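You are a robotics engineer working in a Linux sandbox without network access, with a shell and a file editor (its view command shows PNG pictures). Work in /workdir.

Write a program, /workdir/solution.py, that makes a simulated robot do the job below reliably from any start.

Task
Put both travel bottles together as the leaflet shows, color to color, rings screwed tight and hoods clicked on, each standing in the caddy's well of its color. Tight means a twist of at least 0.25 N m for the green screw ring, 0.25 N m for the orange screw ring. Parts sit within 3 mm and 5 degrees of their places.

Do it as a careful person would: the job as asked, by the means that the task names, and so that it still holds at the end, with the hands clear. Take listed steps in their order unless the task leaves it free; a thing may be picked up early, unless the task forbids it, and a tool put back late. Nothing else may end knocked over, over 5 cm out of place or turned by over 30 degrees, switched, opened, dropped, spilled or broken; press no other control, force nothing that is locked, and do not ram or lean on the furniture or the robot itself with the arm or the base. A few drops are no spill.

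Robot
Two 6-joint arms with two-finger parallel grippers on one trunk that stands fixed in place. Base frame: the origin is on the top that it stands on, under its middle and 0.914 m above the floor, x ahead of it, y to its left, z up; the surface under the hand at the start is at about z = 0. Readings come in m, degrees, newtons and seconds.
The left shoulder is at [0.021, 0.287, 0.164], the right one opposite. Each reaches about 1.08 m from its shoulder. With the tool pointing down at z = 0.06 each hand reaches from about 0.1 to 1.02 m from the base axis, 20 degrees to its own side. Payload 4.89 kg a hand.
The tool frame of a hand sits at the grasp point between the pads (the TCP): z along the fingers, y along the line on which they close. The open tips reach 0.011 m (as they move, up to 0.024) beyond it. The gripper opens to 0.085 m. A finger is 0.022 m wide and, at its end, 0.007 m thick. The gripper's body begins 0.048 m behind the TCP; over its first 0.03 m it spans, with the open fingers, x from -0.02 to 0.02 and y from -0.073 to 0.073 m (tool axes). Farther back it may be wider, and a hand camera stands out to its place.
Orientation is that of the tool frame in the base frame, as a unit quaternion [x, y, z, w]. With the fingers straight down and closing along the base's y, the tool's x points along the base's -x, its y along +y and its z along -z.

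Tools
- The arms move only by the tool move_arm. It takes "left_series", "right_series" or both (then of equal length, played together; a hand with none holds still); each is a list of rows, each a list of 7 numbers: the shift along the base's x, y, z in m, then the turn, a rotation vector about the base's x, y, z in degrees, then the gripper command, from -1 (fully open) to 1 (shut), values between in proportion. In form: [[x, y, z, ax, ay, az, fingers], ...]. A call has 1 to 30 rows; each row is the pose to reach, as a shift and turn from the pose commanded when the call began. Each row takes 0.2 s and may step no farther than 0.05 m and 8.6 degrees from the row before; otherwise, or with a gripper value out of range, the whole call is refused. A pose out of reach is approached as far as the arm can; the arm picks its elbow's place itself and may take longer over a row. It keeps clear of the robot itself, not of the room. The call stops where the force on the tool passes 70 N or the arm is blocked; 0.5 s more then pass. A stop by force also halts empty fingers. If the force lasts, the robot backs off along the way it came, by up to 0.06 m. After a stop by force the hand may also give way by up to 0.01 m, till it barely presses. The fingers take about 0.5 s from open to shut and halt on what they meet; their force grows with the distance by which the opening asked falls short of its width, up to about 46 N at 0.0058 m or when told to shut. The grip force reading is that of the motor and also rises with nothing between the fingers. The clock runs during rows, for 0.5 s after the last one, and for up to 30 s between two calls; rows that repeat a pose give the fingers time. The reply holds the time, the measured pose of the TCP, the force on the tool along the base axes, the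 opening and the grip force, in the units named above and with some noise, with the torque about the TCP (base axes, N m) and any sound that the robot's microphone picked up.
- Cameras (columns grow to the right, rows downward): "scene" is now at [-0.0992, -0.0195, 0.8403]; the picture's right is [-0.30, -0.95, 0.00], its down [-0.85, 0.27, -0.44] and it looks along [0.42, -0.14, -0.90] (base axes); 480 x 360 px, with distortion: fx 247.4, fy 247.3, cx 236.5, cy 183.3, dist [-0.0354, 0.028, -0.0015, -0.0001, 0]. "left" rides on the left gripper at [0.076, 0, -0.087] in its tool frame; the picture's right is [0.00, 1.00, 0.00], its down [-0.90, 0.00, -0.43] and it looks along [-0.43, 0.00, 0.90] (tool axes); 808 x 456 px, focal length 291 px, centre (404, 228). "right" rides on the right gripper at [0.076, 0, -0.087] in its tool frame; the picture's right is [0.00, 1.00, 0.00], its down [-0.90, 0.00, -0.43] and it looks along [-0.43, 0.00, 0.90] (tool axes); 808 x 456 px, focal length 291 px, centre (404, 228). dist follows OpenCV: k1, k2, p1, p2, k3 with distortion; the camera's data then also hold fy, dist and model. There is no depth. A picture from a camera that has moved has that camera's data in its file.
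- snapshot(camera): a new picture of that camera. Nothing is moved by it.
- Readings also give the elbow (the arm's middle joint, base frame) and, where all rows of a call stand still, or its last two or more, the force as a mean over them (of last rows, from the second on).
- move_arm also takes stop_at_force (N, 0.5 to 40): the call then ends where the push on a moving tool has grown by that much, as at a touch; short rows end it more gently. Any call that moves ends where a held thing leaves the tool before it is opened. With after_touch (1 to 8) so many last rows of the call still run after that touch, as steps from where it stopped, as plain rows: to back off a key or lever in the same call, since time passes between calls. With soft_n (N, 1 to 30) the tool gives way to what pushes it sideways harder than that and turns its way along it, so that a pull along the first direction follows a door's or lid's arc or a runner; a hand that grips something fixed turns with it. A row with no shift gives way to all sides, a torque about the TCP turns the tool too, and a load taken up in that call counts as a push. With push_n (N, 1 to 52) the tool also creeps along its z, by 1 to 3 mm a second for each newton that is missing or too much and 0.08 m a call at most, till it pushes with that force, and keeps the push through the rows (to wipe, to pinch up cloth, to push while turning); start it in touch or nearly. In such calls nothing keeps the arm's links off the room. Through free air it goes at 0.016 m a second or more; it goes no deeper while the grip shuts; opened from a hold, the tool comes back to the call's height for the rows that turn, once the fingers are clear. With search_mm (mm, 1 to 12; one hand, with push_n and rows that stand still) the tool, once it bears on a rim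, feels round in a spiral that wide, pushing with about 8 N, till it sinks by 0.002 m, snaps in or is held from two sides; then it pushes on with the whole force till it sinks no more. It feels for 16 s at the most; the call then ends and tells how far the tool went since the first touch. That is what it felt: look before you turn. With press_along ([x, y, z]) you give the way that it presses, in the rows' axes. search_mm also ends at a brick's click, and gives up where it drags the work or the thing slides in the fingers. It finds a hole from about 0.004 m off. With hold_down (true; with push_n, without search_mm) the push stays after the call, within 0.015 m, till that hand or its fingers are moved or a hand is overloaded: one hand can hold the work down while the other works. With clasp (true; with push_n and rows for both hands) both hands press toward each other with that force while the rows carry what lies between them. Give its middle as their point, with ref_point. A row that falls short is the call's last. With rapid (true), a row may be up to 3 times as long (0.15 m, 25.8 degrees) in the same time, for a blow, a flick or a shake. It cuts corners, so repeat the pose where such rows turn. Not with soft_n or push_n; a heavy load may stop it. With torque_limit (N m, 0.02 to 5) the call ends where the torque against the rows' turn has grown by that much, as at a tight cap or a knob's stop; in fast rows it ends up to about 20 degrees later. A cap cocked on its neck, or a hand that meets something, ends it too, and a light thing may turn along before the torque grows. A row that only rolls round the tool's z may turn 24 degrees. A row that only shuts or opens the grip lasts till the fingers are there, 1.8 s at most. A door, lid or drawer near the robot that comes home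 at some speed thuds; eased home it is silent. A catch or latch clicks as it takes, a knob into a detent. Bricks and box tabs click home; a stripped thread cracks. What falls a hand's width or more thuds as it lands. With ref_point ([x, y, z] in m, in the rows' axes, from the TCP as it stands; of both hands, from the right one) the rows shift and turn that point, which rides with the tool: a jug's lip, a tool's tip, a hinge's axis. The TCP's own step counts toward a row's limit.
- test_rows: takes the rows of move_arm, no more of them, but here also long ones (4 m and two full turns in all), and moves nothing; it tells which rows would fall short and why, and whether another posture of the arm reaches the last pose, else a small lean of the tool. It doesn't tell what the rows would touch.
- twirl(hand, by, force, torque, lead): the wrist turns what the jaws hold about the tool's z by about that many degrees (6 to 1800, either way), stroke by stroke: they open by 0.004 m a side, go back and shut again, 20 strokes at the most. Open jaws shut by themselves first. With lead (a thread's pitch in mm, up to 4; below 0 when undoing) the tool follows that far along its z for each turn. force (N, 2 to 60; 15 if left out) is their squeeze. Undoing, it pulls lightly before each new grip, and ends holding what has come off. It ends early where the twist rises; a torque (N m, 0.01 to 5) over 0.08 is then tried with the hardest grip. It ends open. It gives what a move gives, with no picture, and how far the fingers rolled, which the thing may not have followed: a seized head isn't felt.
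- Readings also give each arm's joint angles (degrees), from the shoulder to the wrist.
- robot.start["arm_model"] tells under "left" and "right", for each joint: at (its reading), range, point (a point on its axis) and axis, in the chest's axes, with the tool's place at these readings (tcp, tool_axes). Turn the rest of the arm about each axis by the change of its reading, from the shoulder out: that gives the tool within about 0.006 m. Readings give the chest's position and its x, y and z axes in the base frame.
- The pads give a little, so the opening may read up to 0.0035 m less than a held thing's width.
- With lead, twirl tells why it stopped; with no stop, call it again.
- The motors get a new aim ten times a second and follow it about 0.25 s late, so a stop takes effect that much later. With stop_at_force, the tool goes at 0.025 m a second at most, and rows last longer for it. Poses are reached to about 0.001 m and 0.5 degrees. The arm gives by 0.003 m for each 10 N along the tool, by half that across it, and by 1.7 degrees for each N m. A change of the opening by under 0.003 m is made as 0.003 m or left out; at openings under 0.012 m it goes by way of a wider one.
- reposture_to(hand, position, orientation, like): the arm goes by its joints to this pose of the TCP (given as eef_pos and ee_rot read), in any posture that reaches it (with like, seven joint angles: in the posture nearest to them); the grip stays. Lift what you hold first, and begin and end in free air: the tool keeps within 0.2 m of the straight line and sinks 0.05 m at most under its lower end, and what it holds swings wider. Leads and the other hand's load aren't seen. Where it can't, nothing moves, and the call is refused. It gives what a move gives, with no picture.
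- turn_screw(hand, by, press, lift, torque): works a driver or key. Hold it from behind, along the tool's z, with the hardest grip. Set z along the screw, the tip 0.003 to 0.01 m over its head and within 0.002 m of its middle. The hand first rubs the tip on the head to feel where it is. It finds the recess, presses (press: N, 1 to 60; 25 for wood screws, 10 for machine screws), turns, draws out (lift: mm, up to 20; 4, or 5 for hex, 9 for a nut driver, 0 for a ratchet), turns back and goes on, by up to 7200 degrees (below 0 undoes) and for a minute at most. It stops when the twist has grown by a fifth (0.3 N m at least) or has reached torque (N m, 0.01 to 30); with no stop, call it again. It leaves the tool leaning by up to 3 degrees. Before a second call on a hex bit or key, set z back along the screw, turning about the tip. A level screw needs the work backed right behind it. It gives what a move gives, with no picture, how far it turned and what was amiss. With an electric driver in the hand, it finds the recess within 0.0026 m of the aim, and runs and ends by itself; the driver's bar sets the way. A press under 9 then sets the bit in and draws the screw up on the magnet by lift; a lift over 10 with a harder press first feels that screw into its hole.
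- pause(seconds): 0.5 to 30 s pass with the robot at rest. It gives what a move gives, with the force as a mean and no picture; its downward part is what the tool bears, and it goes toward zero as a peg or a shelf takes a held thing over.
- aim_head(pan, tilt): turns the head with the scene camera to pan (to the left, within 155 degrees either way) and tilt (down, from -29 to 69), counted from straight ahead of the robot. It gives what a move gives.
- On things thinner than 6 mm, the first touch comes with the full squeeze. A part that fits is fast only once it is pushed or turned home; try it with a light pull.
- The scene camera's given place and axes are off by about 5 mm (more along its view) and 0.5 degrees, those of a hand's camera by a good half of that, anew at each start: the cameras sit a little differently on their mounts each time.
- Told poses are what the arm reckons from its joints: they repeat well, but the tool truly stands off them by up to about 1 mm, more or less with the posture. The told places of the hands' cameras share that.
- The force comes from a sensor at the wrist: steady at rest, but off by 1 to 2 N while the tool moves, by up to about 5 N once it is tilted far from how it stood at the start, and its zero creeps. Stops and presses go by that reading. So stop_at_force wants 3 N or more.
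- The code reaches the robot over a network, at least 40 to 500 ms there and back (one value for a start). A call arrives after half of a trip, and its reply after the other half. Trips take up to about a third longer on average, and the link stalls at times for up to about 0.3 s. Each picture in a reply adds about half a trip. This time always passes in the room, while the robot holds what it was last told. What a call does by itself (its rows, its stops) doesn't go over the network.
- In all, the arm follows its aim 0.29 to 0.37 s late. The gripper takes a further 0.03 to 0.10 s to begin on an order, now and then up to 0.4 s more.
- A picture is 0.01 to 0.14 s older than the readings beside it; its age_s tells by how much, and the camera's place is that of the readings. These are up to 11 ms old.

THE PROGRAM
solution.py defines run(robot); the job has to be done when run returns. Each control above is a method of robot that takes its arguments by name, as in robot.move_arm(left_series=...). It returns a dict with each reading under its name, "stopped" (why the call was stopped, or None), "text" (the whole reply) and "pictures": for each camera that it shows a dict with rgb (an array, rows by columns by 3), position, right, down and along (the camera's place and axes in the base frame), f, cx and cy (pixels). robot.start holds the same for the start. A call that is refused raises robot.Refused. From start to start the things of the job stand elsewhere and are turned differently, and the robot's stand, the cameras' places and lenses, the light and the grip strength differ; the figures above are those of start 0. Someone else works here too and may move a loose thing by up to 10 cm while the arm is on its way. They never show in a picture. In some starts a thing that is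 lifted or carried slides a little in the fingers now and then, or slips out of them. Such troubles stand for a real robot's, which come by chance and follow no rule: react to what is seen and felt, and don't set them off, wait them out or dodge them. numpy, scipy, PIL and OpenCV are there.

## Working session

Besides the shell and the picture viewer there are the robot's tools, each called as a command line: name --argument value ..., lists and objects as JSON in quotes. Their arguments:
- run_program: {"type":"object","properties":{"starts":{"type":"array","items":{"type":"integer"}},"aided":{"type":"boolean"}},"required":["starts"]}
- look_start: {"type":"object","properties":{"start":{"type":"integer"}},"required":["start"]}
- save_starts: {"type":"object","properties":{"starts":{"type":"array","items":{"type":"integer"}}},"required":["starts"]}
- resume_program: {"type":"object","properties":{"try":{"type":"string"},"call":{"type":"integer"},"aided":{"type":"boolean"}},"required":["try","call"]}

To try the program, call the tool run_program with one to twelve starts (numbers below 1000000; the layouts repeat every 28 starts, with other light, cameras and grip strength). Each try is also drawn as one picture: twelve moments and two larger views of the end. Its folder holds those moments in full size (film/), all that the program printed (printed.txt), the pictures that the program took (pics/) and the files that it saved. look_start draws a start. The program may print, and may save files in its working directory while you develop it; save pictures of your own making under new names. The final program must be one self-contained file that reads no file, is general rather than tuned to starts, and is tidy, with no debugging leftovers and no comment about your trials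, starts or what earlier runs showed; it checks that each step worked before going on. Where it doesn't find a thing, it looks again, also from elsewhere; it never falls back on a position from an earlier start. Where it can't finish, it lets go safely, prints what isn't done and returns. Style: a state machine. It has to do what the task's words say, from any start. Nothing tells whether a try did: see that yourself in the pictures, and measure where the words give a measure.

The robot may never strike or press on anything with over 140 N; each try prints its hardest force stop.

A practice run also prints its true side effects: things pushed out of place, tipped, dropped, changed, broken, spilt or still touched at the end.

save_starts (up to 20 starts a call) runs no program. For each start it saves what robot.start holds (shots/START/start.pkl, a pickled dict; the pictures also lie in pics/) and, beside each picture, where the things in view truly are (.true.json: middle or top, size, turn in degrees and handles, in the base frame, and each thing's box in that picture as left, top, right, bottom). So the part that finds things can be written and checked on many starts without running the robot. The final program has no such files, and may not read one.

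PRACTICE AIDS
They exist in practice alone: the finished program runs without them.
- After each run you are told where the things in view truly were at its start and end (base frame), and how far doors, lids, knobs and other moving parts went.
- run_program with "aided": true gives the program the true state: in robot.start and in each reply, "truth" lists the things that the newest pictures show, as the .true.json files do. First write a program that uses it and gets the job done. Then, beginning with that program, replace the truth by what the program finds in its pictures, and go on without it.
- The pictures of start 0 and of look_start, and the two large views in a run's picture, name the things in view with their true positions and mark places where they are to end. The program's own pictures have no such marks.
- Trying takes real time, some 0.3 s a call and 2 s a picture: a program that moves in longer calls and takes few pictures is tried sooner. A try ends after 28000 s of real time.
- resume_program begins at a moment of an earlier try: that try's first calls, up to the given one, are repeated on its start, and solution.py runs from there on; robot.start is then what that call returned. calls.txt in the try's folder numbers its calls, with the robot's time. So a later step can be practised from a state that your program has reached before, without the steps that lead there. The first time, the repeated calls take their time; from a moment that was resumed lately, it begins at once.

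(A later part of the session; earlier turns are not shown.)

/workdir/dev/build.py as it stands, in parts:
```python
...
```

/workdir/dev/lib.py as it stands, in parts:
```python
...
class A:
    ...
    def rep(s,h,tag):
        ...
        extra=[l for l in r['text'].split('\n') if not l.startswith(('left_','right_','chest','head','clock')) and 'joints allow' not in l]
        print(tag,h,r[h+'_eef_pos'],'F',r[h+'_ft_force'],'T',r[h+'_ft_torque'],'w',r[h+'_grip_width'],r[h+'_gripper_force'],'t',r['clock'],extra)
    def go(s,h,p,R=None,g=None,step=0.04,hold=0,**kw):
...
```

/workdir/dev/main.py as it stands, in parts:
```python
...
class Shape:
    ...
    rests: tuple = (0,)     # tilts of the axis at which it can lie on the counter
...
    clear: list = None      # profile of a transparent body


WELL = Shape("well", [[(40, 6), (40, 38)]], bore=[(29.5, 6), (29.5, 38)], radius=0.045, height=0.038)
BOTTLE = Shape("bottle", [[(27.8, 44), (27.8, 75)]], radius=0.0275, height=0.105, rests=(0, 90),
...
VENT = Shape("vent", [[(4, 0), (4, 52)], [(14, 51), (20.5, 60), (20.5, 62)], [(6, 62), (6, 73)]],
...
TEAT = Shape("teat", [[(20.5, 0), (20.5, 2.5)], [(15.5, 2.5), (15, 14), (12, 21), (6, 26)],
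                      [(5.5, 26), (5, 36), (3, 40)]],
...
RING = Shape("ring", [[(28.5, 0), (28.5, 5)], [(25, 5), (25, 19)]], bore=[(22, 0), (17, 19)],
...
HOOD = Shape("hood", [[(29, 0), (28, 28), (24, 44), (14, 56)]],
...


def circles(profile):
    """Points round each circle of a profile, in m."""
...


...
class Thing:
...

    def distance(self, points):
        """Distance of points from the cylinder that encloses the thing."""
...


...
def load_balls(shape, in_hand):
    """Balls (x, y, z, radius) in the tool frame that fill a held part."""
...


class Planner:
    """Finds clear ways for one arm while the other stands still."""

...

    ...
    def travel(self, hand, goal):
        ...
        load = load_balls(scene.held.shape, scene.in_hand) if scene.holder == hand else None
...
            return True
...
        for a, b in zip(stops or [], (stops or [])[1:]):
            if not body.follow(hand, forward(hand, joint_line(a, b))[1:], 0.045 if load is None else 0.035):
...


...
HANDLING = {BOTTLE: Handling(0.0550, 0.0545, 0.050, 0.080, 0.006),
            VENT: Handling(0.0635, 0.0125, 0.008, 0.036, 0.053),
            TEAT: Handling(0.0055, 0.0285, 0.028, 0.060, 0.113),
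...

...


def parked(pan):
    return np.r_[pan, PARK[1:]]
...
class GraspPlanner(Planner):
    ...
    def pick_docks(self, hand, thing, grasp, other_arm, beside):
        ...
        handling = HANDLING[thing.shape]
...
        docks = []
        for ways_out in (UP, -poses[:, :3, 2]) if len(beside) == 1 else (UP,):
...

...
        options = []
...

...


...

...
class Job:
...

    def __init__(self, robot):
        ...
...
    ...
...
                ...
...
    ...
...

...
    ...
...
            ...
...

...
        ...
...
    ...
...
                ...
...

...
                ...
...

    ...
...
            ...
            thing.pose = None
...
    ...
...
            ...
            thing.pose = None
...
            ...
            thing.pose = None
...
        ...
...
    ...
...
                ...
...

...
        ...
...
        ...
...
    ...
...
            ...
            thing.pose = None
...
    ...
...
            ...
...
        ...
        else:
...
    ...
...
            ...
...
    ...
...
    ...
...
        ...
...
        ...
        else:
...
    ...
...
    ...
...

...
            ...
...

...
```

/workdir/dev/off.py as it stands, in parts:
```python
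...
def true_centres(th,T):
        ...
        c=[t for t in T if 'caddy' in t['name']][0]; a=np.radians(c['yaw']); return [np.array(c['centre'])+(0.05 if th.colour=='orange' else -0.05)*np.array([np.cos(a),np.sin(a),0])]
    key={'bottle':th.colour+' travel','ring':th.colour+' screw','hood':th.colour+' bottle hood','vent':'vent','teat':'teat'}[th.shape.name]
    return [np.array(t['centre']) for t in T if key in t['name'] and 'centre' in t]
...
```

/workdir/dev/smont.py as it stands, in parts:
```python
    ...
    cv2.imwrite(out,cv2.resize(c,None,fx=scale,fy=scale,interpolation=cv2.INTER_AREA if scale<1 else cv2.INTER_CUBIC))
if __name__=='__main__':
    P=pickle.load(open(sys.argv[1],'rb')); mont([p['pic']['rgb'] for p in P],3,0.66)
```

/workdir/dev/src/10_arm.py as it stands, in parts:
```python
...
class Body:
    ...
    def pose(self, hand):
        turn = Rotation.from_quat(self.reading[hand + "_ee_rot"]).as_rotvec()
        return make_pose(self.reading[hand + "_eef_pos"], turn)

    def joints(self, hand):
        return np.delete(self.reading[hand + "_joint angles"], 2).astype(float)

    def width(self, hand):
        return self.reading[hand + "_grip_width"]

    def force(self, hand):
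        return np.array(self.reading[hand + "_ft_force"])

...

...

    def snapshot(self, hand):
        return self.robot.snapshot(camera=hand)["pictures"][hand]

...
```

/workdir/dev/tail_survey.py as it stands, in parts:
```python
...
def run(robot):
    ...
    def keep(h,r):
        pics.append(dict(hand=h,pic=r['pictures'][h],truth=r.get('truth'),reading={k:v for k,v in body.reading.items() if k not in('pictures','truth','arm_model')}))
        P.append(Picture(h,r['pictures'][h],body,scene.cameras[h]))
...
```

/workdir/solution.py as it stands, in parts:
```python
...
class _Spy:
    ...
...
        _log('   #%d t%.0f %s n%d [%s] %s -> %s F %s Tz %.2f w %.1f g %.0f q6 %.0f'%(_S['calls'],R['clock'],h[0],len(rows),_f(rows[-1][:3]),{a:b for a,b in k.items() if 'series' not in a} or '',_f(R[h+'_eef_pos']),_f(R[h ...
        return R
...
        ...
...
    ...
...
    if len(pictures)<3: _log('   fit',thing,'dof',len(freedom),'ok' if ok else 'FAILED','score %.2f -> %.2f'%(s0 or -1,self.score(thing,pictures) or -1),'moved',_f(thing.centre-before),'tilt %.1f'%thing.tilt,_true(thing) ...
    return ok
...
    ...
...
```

View /workdir/tmp/m.png

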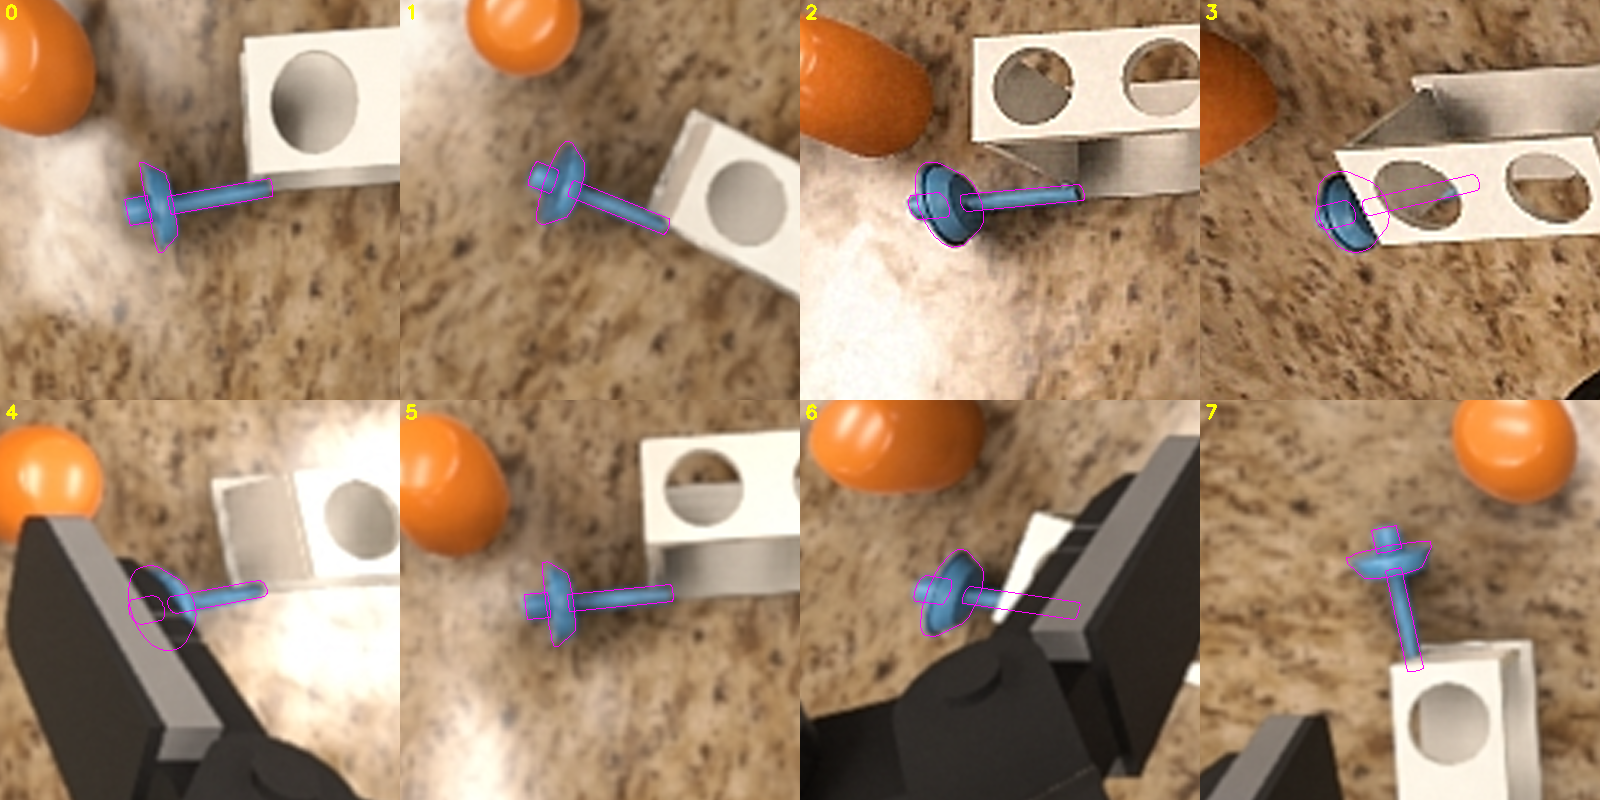

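```bash
cd /workdir; python3 - <<'E'
p='/workdir/dev/src/15_parts.py'; s=open(p).read()
old=s[s.index("    clear: list = None      # profile"):s.index("def circles")]
new='''    balls: list = None      # radius and height of balls that fill it
    clear: list = None      # profile of a transparent body


WELL = Shape("well", [[(40, 6), (40, 38)]], bore=[(29.5, 6), (29.5, 38)], radius=0.045, height=0.038)
BOTTLE = Shape("bottle", [[(27.8, 44), (27.8, 75)]], radius=0.0275, height=0.105, rests=(0, 90),
               balls=[(32, 17), (30, 50), (30, 83)], clear=[(27.5, 0), (27.5, 86), (20.7, 105)])
VENT = Shape("vent", [[(4, 0), (4, 52)], [(14, 51), (20.5, 60), (20.5, 62)], [(6, 62), (6, 73)]],
             radius=0.0205, height=0.073, rests=(0, 79, 143), balls=[(7, 5), (7, 18), (7, 32), (21, 60)])
TEAT = Shape("teat", [[(20.5, 0), (20.5, 2.5)], [(15.5, 2.5), (15, 14), (12, 21), (6, 26)],
                      [(5.5, 26), (5, 36), (3, 40)]],
             radius=0.0205, height=0.040, rests=(0, 113), balls=[(21, 6), (12, 28)])
RING = Shape("ring", [[(28.5, 0), (28.5, 5)], [(25, 5), (25, 19)]], bore=[(22, 0), (17, 19)],
             radius=0.0285, height=0.019, rests=(0, 180, 104), balls=[(30, 9)])
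HOOD = Shape("hood", [[(29, 0), (28, 28), (24, 44), (14, 56)]],
             radius=0.0295, height=0.056, rests=(0, 90, 180), balls=[(32, 13), (29, 30)])


'''
open(p,'w').write(s.replace(old,new))
p='/workdir/dev/src/40_plan.py'; s=open(p).read()
old=s[s.index("    inset = min("):s.index("class Planner")]
new='''    radii, heights = np.array(shape.balls).T / 1000
    return np.column_stack([transform(in_hand, heights[:, None] * UP), radii])


'''
open(p,'w').write(s.replace(old,new))
p='/workdir/dev/src/45_grasp.py'; s=open(p).read()
s=s.replace("0.008, 0.055, 0.053","0.008, 0.036, 0.053")
s=s.replace("load = load_balls(thing.shape, np.linalg.inv(grasp))\n","load = load_balls(thing.shape, np.linalg.inv(grasp)) - [0, 0, 0, 0.012]\n")
open(p,'w').write(s)
E
cat > dev/src/50_job.py <<'E'
# ---------------------------------------------------------------- the job

LEAFLET = (BOTTLE, VENT, TEAT, RING, HOOD)
# Survey views of the right hand: the camera's place, its heading and how far it looks ahead.
NEAR_VIEWS = (((0.46, -0.46, 0.50), 0, -15), ((0.60, -0.15, 0.48), 0, -5), ((0.29, 0.02, 0.47), 20, -10),
              ((0.33, -0.22, 0.45), 90, 0), ((0.18, -0.15, 0.45), 0, 30), ((0.36, -0.30, 0.45), -70, 5))
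FAR_VIEWS = (((0.30, -0.64, 0.46), 70, 20), ((0.74, -0.25, 0.46), 150, 30))
TOUCH = 6.0             # N
TIGHT = 0.40            # N m
SCREWED_DOWN = 0.098    # height of a tight ring's foot
PATIENCE = 30


def view_posture(hand, place, heading, ahead):
    pose = tool_pose((0, 0, 0), heading * MIRROR[hand][1], ahead + np.degrees(np.arcsin(CAMERA_MOUNT[0, 2])))
    return inverse(hand, shifted(pose, place * MIRROR[hand] - (pose @ CAMERA_MOUNT)[:3, 3]))[0]


def upright(place, height):
    return make_pose((place[0], place[1], height))


class Job:
    """The state machine. Each state is a method that returns the next state."""

    def __init__(self, robot):
        self.body = Body(robot)
        self.scene = Scene(self.body)
        self.planner = GraspPlanner(self.body, self.scene)
        self.survey_pictures = []
        self.fastened = set()
        self.stack = None       # the stack that is being worked on
        self.transfer = None    # the part that is being moved, and how
        self.dock = None        # where the working hand is headed
        self.hand = None
        self.way_back = None    # where the working hand is in free air again
        self.setbacks = 0

    def run(self, state):
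        while state:
            try:
                state = state()
            except Trouble as trouble:
                self.setbacks += 1
                print(f"Setback: {trouble}.")
                state = self.recover if self.setbacks < PATIENCE else self.give_up

    # ------------------------------------------------------------ small moves

    def go(self, hand, posture):
        if np.abs(self.body.joints(hand) - posture).max() > 1 and not self.planner.travel(hand, posture):
            raise Trouble(f"there is no clear way for the {hand} arm")

    def take_turn(self, hand, park=PARK):
        """Gives a hand the room by parking the other."""
        if not self.planner.travel(OTHER[hand], park):
            self.go(hand, PARK)
            self.go(OTHER[hand], park)
        self.hand = hand

    def view(self, hand, views):
        pictures = []
        for view in views:
            if self.planner.travel(hand, view_posture(hand, *view)):
                pictures.append(self.scene.picture(hand))
        return pictures

    def creep(self, goal, step=0.005):
        """Moves the working hand slowly; tells whether it met nothing."""
        return self.body.slide(self.hand, goal, step=step, stop_at_force=TOUCH)

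    def back_out(self):
        if self.way_back is not None:
            goal, self.way_back = self.way_back, None
            if not self.body.slide(self.hand, goal, step=0.015):
                raise Trouble(f"the {self.hand} hand was stopped on its way out: {self.body.reading['stopped']}")

    def check_hold(self, picture):
        """Measures how the part sits between the fingers."""
        scene, tool = self.scene, self.body.pose(self.hand)
        x, y, z = tool[:3, :3].T
        freedom = motions([0.004 * x, 0.0005 * y, 0.003 * z], [0.15 * y, 0.005 * x])
        if not scene.refit(scene.held, [picture], freedom, pivot=tool[:3, 3] + 0.01 * z):
            raise Trouble(f"the {scene.held} is not in the hand as it was taken")
        scene.in_hand = np.linalg.inv(tool) @ scene.held.pose

    def check_stack(self, picture):
        """Measures where the stack's axis is."""
        base = self.stack[:2][-1]
        if not self.scene.refit(base, [picture], SLIDING):
            raise Trouble(f"the {base} is not where it was")
        return base.centre

    # ------------------------------------------------------------ states: looking

    def survey(self):
        body, scene = self.body, self.scene
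        pictures = [Picture(hand, body.robot.start["pictures"][hand], body, scene.cameras[hand]) for hand in HANDS]
        for hand in HANDS:
            body.slide(hand, shifted(body.pose(hand), UP * (0.38 - body.pose(hand)[2, 3])))
        for hand in HANDS:
            if self.planner.travel(hand, parked(body.joints(hand)[0])):
                pictures.append(scene.picture(hand))
        for hand in sorted(HANDS, key=lambda hand: -body.joints(hand)[0]):
            self.go(hand, PARK)
        for hand in HANDS:
            self.take_turn(hand)
            pictures += self.view(hand, NEAR_VIEWS)
        scene.calibrate(pictures)
        scene.locate(pictures)
        for hand in reversed(HANDS):
            self.take_turn(hand)
            pictures += self.view(hand, FAR_VIEWS)
        for picture in pictures:
            picture.develop()
        scene.locate(pictures)
        scene.chart(pictures)
        self.survey_pictures = pictures
        return self.choose

    def search(self):
        """Looks over the counter again for whatever is no longer where it was."""
        scene, pictures = self.scene, []
        first = self.hand or HANDS[0]
        for hand in (first, OTHER[first]):
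            self.take_turn(hand)
            shake = self.planner.random.uniform(-1, 1, 3) * [0.03, 0.03, 0.01]
            pictures += self.view(hand, [(place + shake, *rest) for place, *rest in NEAR_VIEWS + FAR_VIEWS])
            scene.locate(pictures)
            if not scene.missing():
                return self.choose
        raise Trouble("I cannot find the " + " or the ".join(map(str, scene.missing())))

    def choose(self):
        """Settles the leaflet's next step."""
        scene = self.scene
        if scene.missing():
            return self.search
        if scene.held:
            return self.carry
        for self.stack in scene.stacks.values():
            top = self.stack[-1]
            if top.shape in (RING, HOOD) and top not in self.fastened:
                return self.screw if top.shape is RING else self.press
        done = min(len(stack) for stack in scene.stacks.values()) - 1
        if done == len(LEAFLET):
            return self.finish
        shape = LEAFLET[done]
        for colour, self.stack in scene.stacks.items():
            if len(self.stack) == done + 1:
                parts = [part for part in scene.loose() if part.shape is shape
                         and (part.colour == colour or part.colour not in COLOURS)]
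                target = upright(self.stack[-1].centre, HANDLING[shape].seat)
                self.transfer = self.planner.best_transfer(parts, target, self.stack)
                if self.transfer:
                    return self.approach
        raise Trouble(f"I find no clear grasp for a {shape.name}")

    # ------------------------------------------------------------ states: moving a part

    def approach(self):
        """Brings the open hand over the part, and looks whether that is still there."""
        transfer, thing = self.transfer, self.transfer.thing
        self.take_turn(transfer.hand, transfer.park)
        self.body.asked[self.hand] = HANDLING[thing.shape].wide
        self.go(self.hand, transfer.pick.hover)
        relative, before = np.linalg.inv(thing.pose) @ transfer.pick.pose, thing.centre
        if not self.scene.refit(thing, [self.scene.picture(self.hand)], freedom_on_counter(thing.pose)):
            thing.pose = None
            raise Trouble(f"the {thing} is not where it was")
        if np.linalg.norm(thing.centre - before) > 0.005:
            return self.choose
        transfer.pick.pose = thing.pose @ relative
        return self.grasp

    def grasp(self):
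        body, scene, hand = self.body, self.scene, self.hand
        thing, pick = self.transfer.thing, self.transfer.pick
        handling = HANDLING[thing.shape]
        self.way_back = shifted(pick.pose, pick.way_out)
        body.slide(hand, self.way_back)
        if not self.creep(pick.pose):
            thing.pose = None
            raise Trouble(f"the hand met something on its way to the {thing}")
        relative = np.linalg.inv(thing.pose) @ pick.pose
        if not scene.refit(thing, [scene.picture(hand)], freedom_on_counter(thing.pose)):
            thing.pose = None
            raise Trouble(f"the {thing} is not between the fingers")
        self.creep(thing.pose @ relative)
        width = body.grip(hand, handling.squeeze)
        scene.held, scene.holder, scene.in_hand = thing, hand, np.linalg.inv(body.pose(hand)) @ thing.pose
        if abs(width - handling.width) > 0.004:
            raise Trouble(f"the grip on the {thing} is {1000 * width:.0f} mm wide")
        self.back_out()
        self.check_hold(scene.picture(hand))
        return self.carry

    def carry(self):
        body, scene, hand = self.body, self.scene, scene_holder(self)
        target = upright(self.stack[-1].centre, HANDLING[scene.held.shape].seat)
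        docks = self.planner.put_docks(hand, scene.held, scene.in_hand, target,
                                       body.balls(OTHER[hand]), [scene.held, *self.stack])
        docks.sort(key=lambda dock: dock.cost + np.abs(dock.hover - body.joints(hand)).sum() / 300)
        for self.dock in docks[:4]:
            if self.planner.travel(hand, self.dock.hover):
                return self.seat
        raise Trouble(f"there is no clear way to carry the {scene.held}")

    def seat(self):
        """Lines the part up over the stack, lowers it into its place and lets go."""
        body, scene, hand, thing = self.body, self.scene, self.hand, self.scene.held
        handling = HANDLING[thing.shape]
        picture = scene.picture(hand)
        self.check_hold(picture)
        axis = self.check_stack(picture)
        righted = Rotation.align_vectors([UP], [thing.pose[:3, 2]])[0].as_matrix() @ thing.pose[:3, :3]
        target = upright(axis, handling.seat)
        target[:3, :3] = righted
        goal = target @ np.linalg.inv(scene.in_hand)
        self.way_back = shifted(goal, HOVER * UP)
        body.slide(hand, self.way_back)
        if self.creep(shifted(goal, 0.006 * UP)):
            self.creep(goal, step=0.002)
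        short = body.pose(hand)[2, 3] - goal[2, 3]
        if short > 0.003:
            raise Trouble(f"the {thing} stopped {1000 * short:.0f} mm short of its place")
        body.grip(hand, min(handling.width + 0.016, handling.wide))
        thing.pose, scene.held, scene.holder = target, None, None
        self.back_out()
        return self.verify

    def verify(self):
        """Looks whether the part sits in its place."""
        thing = self.transfer.thing
        picture = self.scene.picture(self.hand)
        if not self.scene.refit(thing, [picture], SLIDING):
            thing.pose = None
            raise Trouble(f"the {thing} did not stay in its place")
        self.stack.append(thing)
        return self.choose

    # ------------------------------------------------------------ states: fastening

    def screw(self):
        """Turns the ring down stroke by stroke, pressing it so that the bottle does not turn along."""
        body, scene, ring = self.body, self.scene, self.stack[-1]
        hand, park, dock, sweep = self.planner.best_strokes(ring, self.stack)
        self.take_turn(hand, park)
        body.asked[hand] = 0.066
        self.go(hand, dock.hover)
        axis = self.check_stack(scene.picture(hand))
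        grasp = dock.pose.copy()
        grasp[:2, 3] = axis[:2]
        self.way_back = shifted(grasp, HOVER * UP)
        turned = 0
        while turned < 1100:
            start = shifted(grasp, -min(turned / 540, 1) * 0.005 * UP)
            body.slide(hand, shifted(start, UP * (body.aim[hand][2, 3] - start[2, 3])))
            if not self.creep(start):
                raise Trouble(f"the hand met something on its way to the {ring}")
            body.grip(hand, 0.04)
            stroke, tight = self.stroke(sweep)
            turned += stroke
            body.grip(hand, 0.066)
            if tight:
                break
        else:
            raise Trouble(f"the {ring} does not tighten")
        self.way_back = shifted(body.pose(hand), HOVER * UP)
        self.back_out()
        ring.pose = upright(axis, SCREWED_DOWN)
        scene.picture(hand)
        self.fastened.add(ring)
        return self.choose

    def stroke(self, sweep):
        """One clockwise turn of the wrist: how far it went, and whether the ring came tight."""
        body, hand = self.body, self.hand
        first, tight, done = body.joints(hand)[5], False, 0
        while done < sweep - 5 and not tight:
            angles = np.r_[np.zeros(3), np.arange(5, min(sweep - done, 135) + 1, 5)]
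            rows = np.column_stack([np.zeros((len(angles), 5)), -angles])
            tight = not body.send(hand, rows, push_n=32, torque_limit=TIGHT)
            if tight and "torque" not in body.reading["stopped"]:
                raise Trouble(f"the turn was stopped: {body.reading['stopped']}")
            done = abs(body.joints(hand)[5] - first)
            self.ease()
        return done, tight

    def ease(self):
        """Takes the push off the working hand."""
        for _ in range(3):
            push = self.body.force(self.hand)[2]
            if push < 4:
                break
            self.body.send(self.hand, [(0, 0, 0.0003 * push, 0, 0, 0)] * 2)

    def press(self):
        """Presses the hood home with the shut fingers."""
        body, scene, hood = self.body, self.scene, self.stack[-1]
        hand, park, dock = self.planner.best_press(hood, self.stack)
        self.take_turn(hand, park)
        self.go(hand, dock.hover)
        axis = self.check_stack(scene.picture(hand))
        body.grip(hand, 0.0)
        goal = dock.pose.copy()
        goal[:2, 3] = axis[:2]
        self.way_back = shifted(goal, HOVER * UP)
        body.slide(hand, shifted(goal, 0.02 * UP))
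        if self.creep(shifted(goal, -0.005 * UP), step=0.003):
            raise Trouble(f"the fingers did not meet the {hood}")
        for force in (15, 28, 40, 52):
            body.send(hand, np.zeros((10, 6)), push_n=force)
            clicked = body.heard("snap", "click")
            self.ease()
            if clicked:
                break
        else:
            raise Trouble(f"the {hood} does not click")
        self.back_out()
        body.grip(hand, OPEN)
        scene.picture(hand)
        self.fastened.add(hood)
        return self.choose

    # ------------------------------------------------------------ states: endings

    def recover(self):
        """Gets the working hand clear, and finds out whether it still holds a part."""
        body, scene, hand = self.body, self.scene, self.hand
        if scene.held:
            try:
                self.check_hold(scene.picture(hand))
            except Trouble:
                scene.held.pose, scene.held, scene.holder = None, None, None
        if not scene.held:
            body.grip(hand, min(max(body.width(hand), body.asked[hand]) + 0.016, OPEN))
        self.back_out()
        return self.choose

    def give_up(self):
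        print("Not done.")

    def finish(self):
        for hand in (self.hand, OTHER[self.hand]):
            self.go(hand, PARK)
        print("Both bottles are put together and stand in their wells.")


def run(robot):
    job = Job(robot)
    job.run(job.survey)
E
python3 - <<'E'
p='/workdir/dev/src/50_job.py'; s=open(p).read()
s=s.replace("body, scene, hand = self.body, self.scene, scene_holder(self)","body, scene, hand = self.body, self.scene, self.scene.holder\n        self.take_turn(hand, self.transfer.park)")
open(p,'w').write(s)
p='/workdir/dev/src/10_arm.py'; s=open(p).read()
s=s.replace('''    def snapshot(self, hand):''','''    def heard(self, *sounds):
        lines = [line for line in self.reading["text"].splitlines() if "heard" in line]
        return any(sound in line for line in lines for sound in sounds)

    def snapshot(self, hand):''')
open(p,'w').write(s)
p='/workdir/dev/src/40_plan.py'; s=open(p).read()
s=s.replace('''        stops = self.route(hand, body.joints(hand), goal, body.width(hand), body.balls(OTHER[hand]), load)
''','''        if np.abs(body.joints(hand) - goal).max() < 1:
            return True
        opening = max(body.width(hand), body.asked[hand])
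        stops = self.route(hand, body.joints(hand), goal, opening, body.balls(OTHER[hand]), load)
''')
open(p,'w').write(s)
p='/workdir/dev/src/50_job.py'; s=open(p).read()
s=s.replace("if np.abs(self.body.joints(hand) - posture).max() > 1 and not self.planner.travel(hand, posture):","if not self.planner.travel(hand, posture):")
open(p,'w').write(s)
p='/workdir/dev/src/45_grasp.py'; s=open(p).read()
s=s.rstrip('\n')+'''

    def best_strokes(self, ring, stack):
        """The hand, the other's park, the first dock and the sweep for the longest clockwise strokes."""
        poses = all_round(upright(ring.centre, HANDLING[RING].seat) @ grasp_pose(RING, 0), ring.centre)
        options = []
        for hand, park, other_arm in self.waiting_arms(PARK_PANS):
            docks = self.docks(hand, poses, HOVER * UP, (0.066,), other_arm, stack)
            docks.sort(key=lambda dock: dock.hover[5] * MIRROR[hand][1])
            for first, last in itertools.combinations(range(len(docks)), 2):
                sweep = abs(docks[last].hover[5] - docks[first].hover[5])
                if sweep < 10 * (last - first) + 5 and sweep < 205:
                    cost = (max(dock.cost for dock in docks[first:last + 1]) + 200 / sweep
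                            + 0.5 * (park[0] != PARK[0]) + np.abs(self.body.joints(hand) - docks[first].hover).sum() / 900)
                    options.append((cost, hand, park, docks[first], sweep))
        if not options:
            raise Trouble(f"no hand has room to turn the {ring}")
        return min(options, key=lambda option: option[0])[1:]

    def best_press(self, hood, stack):
        """The hand, the other's park and the dock for pressing on a hood's top."""
        top = HANDLING[HOOD].seat + HOOD.height + finger_reach(0)
        poses = all_round(tool_pose((*hood.centre[:2], top), 0), hood.centre)
        options = [(dock.cost + 0.5 * (park[0] != PARK[0]) + np.abs(self.body.joints(hand) - dock.hover).sum() / 300,
                    hand, park, dock) for hand, park, other_arm in self.waiting_arms(PARK_PANS)
                   for dock in self.docks(hand, poses, 0.04 * UP, (OPEN,), other_arm, stack)]
        if not options:
            raise Trouble(f"no hand has room to press the {hood}")
        return min(options, key=lambda option: option[0])[1:]


'''
s=s.replace('''def parked(pan):''','''def upright(place, height):
    return make_pose((place[0], place[1], height))


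def parked(pan):''')
open(p,'w').write(s)
p='/workdir/dev/src/50_job.py'; s=open(p).read()
s=s.replace('''def upright(place, height):
    return make_pose((place[0], place[1], height))


''','')
s=s.replace('''        self.way_back = shifted(goal, HOVER * UP)
        body.slide(hand, shifted(goal, 0.02 * UP))''','''        self.way_back = shifted(goal, dock.way_out)
        body.slide(hand, shifted(goal, 0.02 * UP))''')
open(p,'w').write(s)
E
cat > dev/tail_log.py <<'E'


# ================= dev logging
import pickle,time,traceback,os
_L=open('log.txt','w'); _S=dict(state='',n=0,calls=0,job=None,truth=None)
def _log(*a): print(*a,file=_L,flush=True)
_f=lambda v,k=1000,d=1: ' '.join('%.*f'%(d,k*x) for x in v)
class _Spy:
    def __init__(s,r): s.r=r; s.start=r.start; s.Refused=r.Refused
    def move_arm(s,**k):
        _S['calls']+=1; R=s.r.move_arm(**k); h='left' if 'left_series' in k else 'right'; rows=k[h+'_series']
        extra=[l for l in R['text'].splitlines() if any(w in l for w in('heard','stopped','reach','slid','fell','left the'))]
        _log('   #%d t%.0f %s n%d [%s] %s -> %s F %s Tz %.2f w %.1f g %.0f q6 %.0f'%(_S['calls'],R['clock'],h[0],len(rows),_f(rows[-1][:3]),{a:b for a,b in k.items() if 'series' not in a} or '',_f(R[h+'_eef_pos']),_f(R[h+'_ft_force'],1),R[h+'_ft_torque'][2],1000*R[h+'_grip_width'],R[h+'_gripper_force'],R[h+'_joint angles'][-1]),*extra)
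        return R
    def snapshot(s,**k):
        _S['calls']+=1; R=s.r.snapshot(**k); _S['truth']=R.get('truth'); return R
_picture=Scene.picture
def _spicture(self,hand):
    p=_picture(self,hand); _S['n']+=1
    pickle.dump(dict(hand=hand,state=_S['state'],pic=dict(rgb=p.rgb,f=p.lens[0,0],cx=p.lens[0,2]+.5,cy=p.lens[1,2]+.5,position=p.told[:3,3],right=p.told[:3,0],down=p.told[:3,1],along=p.told[:3,2]),truth=_S['truth'],
        reading={k:v for k,v in self.body.reading.items() if k not in('pictures','truth','arm_model')},cams={h:(c.mount,c.gain) for h,c in self.cameras.items()},
        poses=[t.pose for t in self.things],held=self.things.index(self.held) if self.held else None,stacks={c:[self.things.index(t) for t in st] for c,st in self.stacks.items()}),open('p%03d.pkl'%_S['n'],'wb'))
    if _S['state'] not in('survey','search'): _log('   pic',_S['n'],'#%d'%_S['calls'])
    return p
Scene.picture=_spicture
def _true(th):
    key={'well':'caddy','bottle':th.colour+' travel','ring':th.colour+' screw','hood':th.colour+' bottle hood','vent':'vent','teat':'teat'}[th.shape.name]
    c=[t for t in _S['truth'] or [] if key in t['name'] and 'centre' in t]
    if not c or th.pose is None: return ''
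    t=min(c,key=lambda t:np.linalg.norm(t['centre']-th.centre)); x=np.array(t['centre'])
    if th.shape is WELL: a=np.radians(t['yaw']); x=x+(0.05 if th.colour=='orange' else -0.05)*np.array([np.cos(a),np.sin(a),0])
    return 'ERR %s tilt %s yaw %s'%(_f(th.centre-x),t.get('tilt'),t.get('yaw'))
_refit=Scene.refit
def _srefit(self,thing,pictures,freedom,**o):
    before=thing.centre; s0=self.score(thing,pictures); ok=_refit(self,thing,pictures,freedom,**o)
    if len(pictures)<3: _log('   fit',thing,'dof',len(freedom),'ok' if ok else 'FAILED','score %.2f -> %.2f'%(s0 or -1,self.score(thing,pictures) or -1),'moved',_f(thing.centre-before),'tilt %.1f'%thing.tilt,_true(thing))
    return ok
Scene.refit=_srefit
def _wrap(name):
    f=getattr(Job,name)
    def g(self):
        _S['state']=name; _log(name.upper(),'#%d'%_S['calls'],'real %.0f'%(time.time()-_S['t0']))
        if name=='choose':
            sc=self.scene; ix=sc.things.index
            pickle.dump(dict(cams={h:(c.mount,c.gain) for h,c in sc.cameras.items()},poses=[t.pose for t in sc.things],stacks={c:[ix(t) for t in st] for c,st in sc.stacks.items()},fastened=[ix(t) for t in self.fastened],held=sc.held and ix(sc.held),hand=self.hand,asked=self.body.asked,
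                distance=sc.distance.astype(np.float16),reading={k:v for k,v in self.body.reading.items() if k not in('pictures','truth','arm_model')}),open('s%03d.pkl'%_S['calls'],'wb'))
        if name=='approach':
            t=self.transfer; _log('  ',t.thing,_f(t.thing.centre),'tilt %.0f'%t.thing.tilt,t.hand,'lean %.0f'%np.degrees(np.arctan2(t.grasp[0,2],-t.grasp[2,2])),'park',t.park[0],'cost %.1f'%t.cost)
        try: return f(self)
        except Trouble as e: _log('TROUBLE',e); raise
    setattr(Job,name,g)
for _n in 'survey search choose approach grasp carry seat verify screw press recover give_up finish set_aside inspect'.split():
    if hasattr(Job,_n): _wrap(_n)
def run(robot):
    _S['t0']=time.time(); job=Job(_Spy(robot)); state=job.survey
    if robot.start['clock']>1:
        d=pickle.load(open(open('/workdir/tmp/resume.txt').read().strip(),'rb')); sc=job.scene
        for h,(m,g) in d['cams'].items(): sc.cameras[h].mount,sc.cameras[h].gain=m,g
        for t,p in zip(sc.things,d['poses']): t.pose=p
        sc.stacks={c:[sc.things[i] for i in st] for c,st in d['stacks'].items()}; job.fastened={sc.things[i] for i in d['fastened']}
        sc.distance=d['distance'].astype(np.float32); job.hand=d['hand']; job.body.asked=d['asked']; state=job.choose
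        if 'left_eef_pos' not in robot.start: job.body.reading=d['reading']
    try: job.run(state)
    except Exception: traceback.print_exc(); traceback.print_exc(file=_L)
E
sed -i 's/^PATIENCE = 30/PATIENCE = 6/' dev/src/50_job.py
python3 dev/build.py dev/tail_log.py; python3 -m pyflakes dev/main.py 2>&1 | head; python3 -c "
import sys; sys.path.insert(0,'dev'); import main,numpy as np
print(main.view_posture('right',*main.NEAR_VIEWS[0]))
for h in main.HANDS:
  print(h,[main.inverse(h,main.tool_pose((0.35,0,0.2),y))[0,5].round() for y in (20,0,-20)])"
```

```text
python3.13: No module named pyflakes
[-17.94873327  10.4244477   72.28468396  43.73166052 101.51677541
 -13.86093353]
left [np.float64(60.0), np.float64(40.0), np.float64(20.0)]
right [np.float64(20.0), np.float64(40.0), np.float64(60.0)]
```

run_program --starts '[24]' --aided true

```text
start 24: the program ran to its end; ended at 318 s after 143 calls; force stops 0; side effects: none; picture: runs/019_start24/film.png
truly, at the start (base frame, m): bottle caddy middle [0.405, 0.003, 0.019], turned 178.0 degrees; green travel bottle middle [0.541, -0.152, 0.053], turned -78.0 degrees; bottle vent middle [0.243, -0.075, 0.036], turned 159.0 degrees; bottle teat middle [0.449, -0.098, 0.02], turned 114.0 degrees; orange travel bottle middle [0.272, 0.101, 0.053], turned -177.0 degrees; bottle vent middle [0.349, -0.15, 0.036], turned 146.0 degrees; bottle teat middle [0.165, 0.208, 0.02], turned 60.0 degrees; green screw ring middle [0.445, -0.373, 0.01], turned -68.0 degrees; green bottle hood middle [0.253, -0.259, 0.028], turned 173.0 degrees; orange screw ring middle [0.136, 0.121, 0.01], turned 41.0 degrees; orange bottle hood middle [0.344, -0.272, 0.028], turned 80.0 degrees; stretch wrap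 roll middle [0.75, -0.3, 0.075], turned 90.0 degrees; packing tape roll middle [0.78, -0.42, 0.024], turned 90.0 degrees; scanner cradle cord middle [0.738, 0.123, 0.011]; label printer plug middle [0.68, -0.11, 0.068], turned 90.0 degrees; bottle leaflet middle [0.461, 0.363, 0.133], turned -80.0 degrees
truly, at the end (base frame, m): bottle caddy middle [0.405, 0.003, 0.019], turned 178.0 degrees; green travel bottle middle [0.541, -0.152, 0.053], turned -78.0 degrees; bottle vent middle [0.243, -0.075, 0.036], turned 159.0 degrees; bottle teat middle [0.449, -0.098, 0.02], turned 114.0 degrees; orange travel bottle middle [0.272, 0.101, 0.053], turned -177.0 degrees; bottle vent middle [0.349, -0.15, 0.036], turned 146.0 degrees; bottle teat middle [0.165, 0.208, 0.02], turned 60.0 degrees; green screw ring middle [0.445, -0.373, 0.01], turned -68.0 degrees; green bottle hood middle [0.253, -0.259, 0.028], turned 173.0 degrees; orange screw ring middle [0.136, 0.121, 0.01], turned 41.0 degrees; orange bottle hood middle [0.344, -0.272, 0.028], turned 80.0 degrees; label printer plug middle [0.68, -0.11, 0.068], turned 90.0 degrees; drying stand middle [0.43, -0.225, 0.034], turned -90.0 degrees; label printer cord middle [0.752, -0.118, 0.011]; stretch wrap roll middle [0.75, -0.3, 0.075], turned 90.0 degrees; bottle leaflet middle [0.461, 0.363, 0.133], turned -80.0 degrees
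truly, parts that move: scan button slides from 0 (shut) to 2 (open) mm: -0 at the start, -0 to -0 on the way, -0 at the end; label roll cover turns from 0 (shut) to 100 (open) degrees: -0 at the start, -0 to -0 on the way, -0 at the end
Setback: the green bottle is not where it was.
Setback: the green bottle is not where it was.
Setback: the green bottle is not where it was.
Setback: the green bottle is not where it was.
Setback: the green bottle is not where it was.
Setback: the green bottle is not where it was.
Not done.
```

```bash
cd /workdir; grep -v "#[0-9]* t" runs/019_start24/log.txt | head -n 24
cat > dev/view.py <<'E'
import sys; sys.path.insert(0,'/workdir/dev')
from off import *
def loadp(run,n):
    d=pickle.load(open(glob.glob('/workdir/runs/%s*/p%03d.pkl'%(run,n))[0],'rb'))
    cam=Camera(*d['cams'][d['hand']]); p=Picture(d['hand'],d['pic'],Body(Fake(d['reading'])),cam).develop(); p.truth=d['truth']; p.d=d
    sc=Scene.__new__(Scene); sc.things=things()
    for t,q in zip(sc.things,d['poses']): t.pose=q
    sc.held=None if d['held'] is None else sc.things[d['held']]
    sc.stacks={c:[sc.things[i] for i in st] for c,st in d['stacks'].items()}
    return p,sc
def drawn(p,sc,lines=True):
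    im=np.clip(p.colours*1.15,0,255).astype(np.uint8).copy()
    for th in sc.known() if lines else []:
        v=Silhouette(p,th,th.pose,[])
        if hasattr(v,'mask'):
            for _,px in v.solids+v.holes: cv2.polylines(im,[(px*16).astype(np.int32)],True,(255,0,255),1,cv2.LINE_AA,4)
    cv2.putText(im,p.d['state'],(40,18),0,0.6,(255,255,0),2)
    return im
if __name__=='__main__':
    ims=[]
    for a in sys.argv[2:]:
        p,sc=loadp(sys.argv[1],abs(int(a))); ims.append(drawn(p,sc,int(a)>0))
    mont(ims,min(2,len(ims)),1 if len(ims)<7 else 0.8)
E
python3 dev/view.py 019 19 -19
```

```text
SURVEY #0 real 0
CHOOSE #40 real 99
APPROACH #40 real 101
   green bottle 539.8 -152.4 52.5 tilt 0 right lean 0 park -18.0 cost 0.5
   pic 19 #43
   fit green bottle dof 2 FAILED score 0.51 -> 0.51 moved 0.0 0.0 0.0 tilt 0.0 ERR -1.2 -0.4 -0.5 tilt 0 yaw -78.0
TROUBLE the green bottle is not where it was
RECOVER #43 real 113
CHOOSE #44 real 115
SEARCH #44 real 115
CHOOSE #60 real 151
APPROACH #60 real 152
   green bottle 539.9 -152.5 52.5 tilt 0 right lean 0 park -18.0 cost 0.5
   pic 28 #63
   fit green bottle dof 2 FAILED score 0.52 -> 0.52 moved 0.0 0.0 0.0 tilt 0.0 ERR -1.1 -0.5 -0.5 tilt 0 yaw -78.0
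TROUBLE the green bottle is not where it was
RECOVER #63 real 161
CHOOSE #64 real 163
SEARCH #64 real 163
CHOOSE #80 real 197
APPROACH #80 real 198
   green bottle 539.8 -152.7 52.5 tilt 0 right lean 0 park -18.0 cost 0.5
   pic 37 #83
   fit green bottle dof 2 FAILED score 0.50 -> 0.50 moved 0.0 0.0 0.0 tilt 0.0 ERR -1.2 -0.7 -0.5 tilt 0 yaw -78.0
```

View /workdir/tmp/m.png

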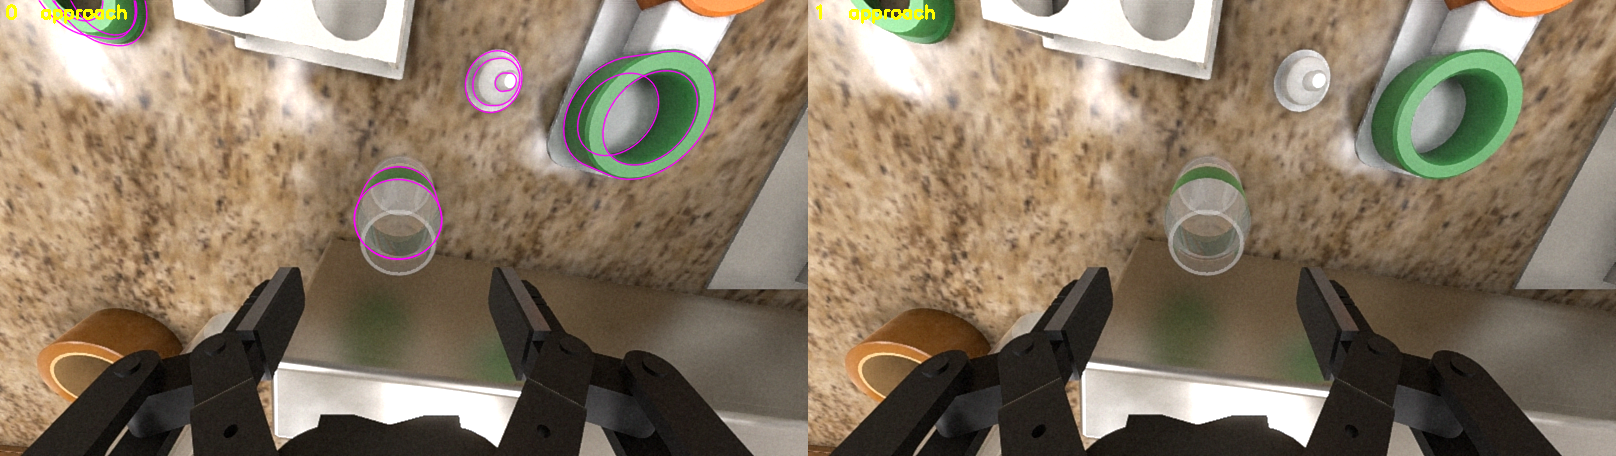

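```bash
cd /workdir; python3 - <<'E'
import pickle,glob
for r in ('007','008','009','010','011','012'):
    for f in sorted(glob.glob('runs/%s*/p*.pkl'%r)):
        d=pickle.load(open(f,'rb'))
        if f.endswith('p00_right.pkl') and r=='007': print(d.keys())
        rd=d.get('reading') or d.get('last') or {}
        h='right' if 'right' in f else 'left'
        print(f[5:8],f[-13:-4],[round(x,3) for x in d.get('pos',rd.get(h+'_eef_pos',[]))],d.get('w',rd.get(h+'_grip_width')),end=' | ')
    print()
E
```

```text
007 ghttravel [0.541, -0.152, 0.22] 0.0852 | 007 ghttravel [0.542, -0.152, 0.145] 0.0852 | 007 ghttravel [0.541, -0.152, 0.075] 0.0852 | 007 ghttravel [0.541, -0.152, 0.075] 0.0537 | 007 ghttravel [0.541, -0.152, 0.22] 0.0537 | 007 efttravel [0.33, 0.029, 0.302] 0.0852 | 007 /p06_left [0.33, 0.03, 0.302] 0.0852 | 007 p07_right [0.54, -0.152, 0.221] 0.0852 | 007 rightring [0.446, -0.373, 0.219] 0.0852 | 007 rightring [0.445, -0.373, 0.094] 0.0852 | 007 rightring [0.445, -0.374, 0.024] 0.0852 | 007 rightring [0.446, -0.374, 0.026] 0.0495 | 007 rightring [0.445, -0.373, 0.218] 0.0495 | 007 _leftring [0.33, 0.03, 0.302] 0.0852 | 007 /p14_left [0.33, 0.03, 0.302] 0.0852 | 007 p15_right [0.445, -0.373, 0.22] 0.0852 | 007 righthood [0.344, -0.272, 0.219] 0.0852 | 007 righthood [0.344, -0.272, 0.099] 0.0852 | 007 righthood [0.345, -0.272, 0.028] 0.0852 | 007 righthood [0.345, -0.272, 0.028] 0.0549 | 007 righthood [0.343, -0.273, 0.219] 0.0549 | 007 _lefthood [0.33, 0.03, 0.302] 0.0852 | 007 /p22_left [0.33, 0.03, 0.302] 0.0852 | 007 p23_right [0.344, -0.272, 0.22] 0.0849 | 007 rightteat [0.449, -0.097, 0.22] 0.0849 | 007 rightteat [0.449, -0.098, 0.106] 0.0849 | 007 rightteat [0.449, -0.098, 0.036] 0.0849 | 007 rightteat [0.449, -0.098, 0.036] 0.0201 | 007 rightteat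 [0.449, -0.098, 0.221] 0.0201 | 007 _leftteat [0.33, 0.029, 0.302] 0.0852 | 007 /p30_left [0.33, 0.03, 0.302] 0.0852 | 007 p31_right [0.449, -0.098, 0.22] 0.0852 | 007 rightvent [0.35, -0.15, 0.22] 0.0852 | 007 rightvent [0.348, -0.15, 0.15] 0.0852 | 007 rightvent [0.349, -0.149, 0.08] 0.0852 | 007 rightvent [0.349, -0.148, 0.084] 0.0132 | 007 rightvent [0.349, -0.151, 0.217] 0.0132 | 007 _leftvent [0.33, 0.03, 0.302] 0.0852 | 007 /p38_left [0.33, 0.03, 0.302] 0.0852 | 007 p39_right [0.348, -0.15, 0.22] 0.0849 | 
008 rightwell [0.455, 0.001, 0.121] 0.0852 | 008 rightwell [0.455, 0.002, 0.12] 0.0852 | 008 ghttravel [0.455, 0.002, 0.251] 0.0537 | 008 ghttravel [0.456, 0.001, 0.123] 0.0537 | 008 efttravel [0.36, 0.251, 0.42] 0.0852 | 008 p05_right [0.455, 0.001, 0.082] 0.0537 | 008 p06_right [0.455, 0.001, 0.22] 0.0849 | 008 efttravel [0.36, 0.251, 0.42] 0.0852 | 008 ghttravel [0.356, 0.005, 0.25] 0.0549 | 008 ghttravel [0.354, 0.005, 0.123] 0.0549 | 008 efttravel [0.36, 0.251, 0.42] 0.0852 | 008 p11_right [0.355, 0.005, 0.081] 0.0549 | 008 p12_right [0.355, 0.004, 0.221] 0.0849 | 008 efttravel [0.36, 0.251, 0.42] 0.0852 | 008 rightvent [0.455, 0.002, 0.249] 0.0129 | 008 rightvent [0.455, 0.001, 0.154] 0.0129 | 008 _leftvent [0.36, 0.251, 0.42] 0.0852 | 008 p17_right [0.456, 0.002, 0.14] 0.0129 | 008 p18_right [0.455, 0.0, 0.22] 0.0405 | 008 _leftvent [0.36, 0.251, 0.42] 0.0852 | 008 rightvent [0.355, 0.006, 0.249] 0.0129 | 008 rightvent [0.355, 0.004, 0.155] 0.0129 | 008 _leftvent [0.36, 0.251, 0.42] 0.0852 | 008 p23_right [0.355, 0.005, 0.141] 0.0129 | 008 p24_right [0.355, 0.005, 0.22] 0.0405 | 008 _leftvent [0.36, 0.251, 0.42] 0.0852 | 008 rightteat [0.456, 0.002, 0.249] 0.0261 | 008 rightteat [0.455, 0.0, 0.159] 0.0261 | 008 _leftteat [0.36, 0.251, 0.42] 0.0852 | 008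 p29_right [0.455, 0.001, 0.151] 0.0303 | 008 p30_right [0.455, 0.001, 0.22] 0.0501 | 008 _leftteat [0.36, 0.251, 0.42] 0.0852 | 008 rightteat [0.354, 0.004, 0.249] 0.0252 | 008 rightteat [0.355, 0.005, 0.159] 0.0252 | 008 _leftteat [0.36, 0.251, 0.42] 0.0852 | 008 p35_right [0.355, 0.005, 0.136] 0.0252 | 008 p36_right [0.355, 0.005, 0.22] 0.0501 | 008 _leftteat [0.36, 0.251, 0.42] 0.0852 | 
009 rightteat [0.356, 0.005, 0.251] 0.0288 | 009 rightteat [0.355, 0.005, 0.16] 0.0288 | 009 _leftteat [0.4, 0.65, 0.419] 0.0852 | 009 p03_right [0.355, 0.004, 0.136] 0.0288 | 009 p04_right [0.355, 0.004, 0.22] 0.0501 | 009 _leftteat [0.4, 0.65, 0.419] 0.0852 | 009 rightring [0.456, 0.001, 0.25] 0.0495 | 009 rightring [0.455, 0.002, 0.176] 0.0495 | 009 _leftring [0.4, 0.65, 0.419] 0.0852 | 009 p09_right [0.456, 0.001, 0.131] 0.0495 | 009 p10_right [0.455, 0.001, 0.221] 0.06 | 009 _leftring [0.4, 0.65, 0.419] 0.0852 | 009 p12_right [0.455, 0.001, 0.132] 0.0732 | 009 p13_right [0.455, 0.001, 0.133] 0.0732 | 
010 rightteat [0.355, 0.004, 0.25] 0.0288 | 010 rightteat [0.355, 0.005, 0.161] 0.0288 | 010 _leftteat [0.4, 0.65, 0.42] 0.0852 | 010 p03_right [0.355, 0.005, 0.136] 0.0288 | 010 p04_right [0.355, 0.005, 0.221] 0.0501 | 010 _leftteat [0.4, 0.65, 0.42] 0.0852 | 010 rightring [0.355, 0.004, 0.249] 0.0492 | 010 rightring [0.355, 0.005, 0.187] 0.0492 | 010 _leftring [0.4, 0.65, 0.42] 0.0852 | 010 p09_right [0.355, 0.005, 0.131] 0.0492 | 010 p10_right [0.355, 0.005, 0.221] 0.0603 | 010 _leftring [0.4, 0.65, 0.42] 0.0852 | 010 rightring [0.456, 0.001, 0.25] 0.0492 | 010 rightring [0.454, 0.001, 0.188] 0.0492 | 010 _leftring [0.4, 0.65, 0.42] 0.0852 | 010 p15_right [0.455, 0.001, 0.131] 0.0492 | 010 p16_right [0.455, 0.001, 0.22] 0.0603 | 010 _leftring [0.4, 0.65, 0.42] 0.0852 | 010 p18_right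 [0.455, 0.002, 0.132] 0.0603 | 
011 ghttravel [0.355, 0.005, 0.25] 0.0543 | 011 ghttravel [0.355, 0.005, 0.124] 0.0543 | 011 efttravel [0.42, 0.33, 0.4] 0.0852 | 011 p03_right [0.355, 0.004, 0.082] 0.0543 | 011 p04_right [0.355, 0.004, 0.22] 0.0852 | 011 efttravel [0.42, 0.33, 0.4] 0.0852 | 011 rightvent [0.355, 0.005, 0.249] 0.0129 | 011 rightvent [0.355, 0.005, 0.155] 0.0129 | 011 _leftvent [0.42, 0.33, 0.4] 0.0852 | 011 p09_right [0.355, 0.005, 0.139] 0.0129 | 011 p10_right [0.355, 0.004, 0.22] 0.0405 | 011 _leftvent [0.42, 0.33, 0.4] 0.0852 | 011 rightteat [0.356, 0.005, 0.249] 0.0285 | 011 rightteat [0.354, 0.004, 0.172] 0.0285 | 011 _leftteat [0.42, 0.33, 0.4] 0.0852 | 011 p15_right [0.355, 0.005, 0.138] 0.0285 | 011 p16_right [0.355, 0.004, 0.22] 0.0501 | 011 _leftteat [0.42, 0.33, 0.4] 0.0852 | 011 rightring [0.355, 0.004, 0.25] 0.0495 | 011 rightring [0.355, 0.005, 0.186] 0.0495 | 011 _leftring [0.42, 0.33, 0.4] 0.0852 | 011 p21_right [0.356, 0.005, 0.124] 0.0495 | 011 p22_right [0.354, 0.004, 0.22] 0.06 | 011 _leftring [0.42, 0.33, 0.4] 0.0852 | 011 p24_right [0.355, 0.005, 0.133] 0.06 | 
012 rightring [0.355, 0.004, 0.25] 0.0492 | 012 rightring [0.355, 0.005, 0.187] 0.0492 | 012 _leftring [0.42, 0.331, 0.4] 0.0852 | 012 p03_right [0.355, 0.005, 0.131] 0.0492 | 012 p04_right [0.355, 0.005, 0.221] 0.0603 | 012 _leftring [0.42, 0.331, 0.4] 0.0852 | 012 p06_right [0.355, 0.005, 0.131] 0.0603 | 
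```

```bash
cd /workdir; cat > dev/tail_truth.py <<'E'

def _trefit(self,thing,pictures,freedom,**o):
    keep=thing.pose.copy(); ok=_srefit(self,thing,pictures,freedom,**o)
    if len(pictures)>=3: return ok
    thing.pose=keep; e=_true(thing)
    if not e: return True
    err=np.array([float(x) for x in e.split()[1:4]])/1000
    if np.linalg.norm(err)>0.008: return False
    if len(freedom)<=3 or np.linalg.norm(err)>0.002: thing.pose=shifted(keep,-err*([1,1,0] if len(freedom)<=3 else 1))
    return True
Scene.refit=_trefit
E
python3 dev/build.py dev/tail_log.py dev/tail_truth.py
```

```text
(no output)
```

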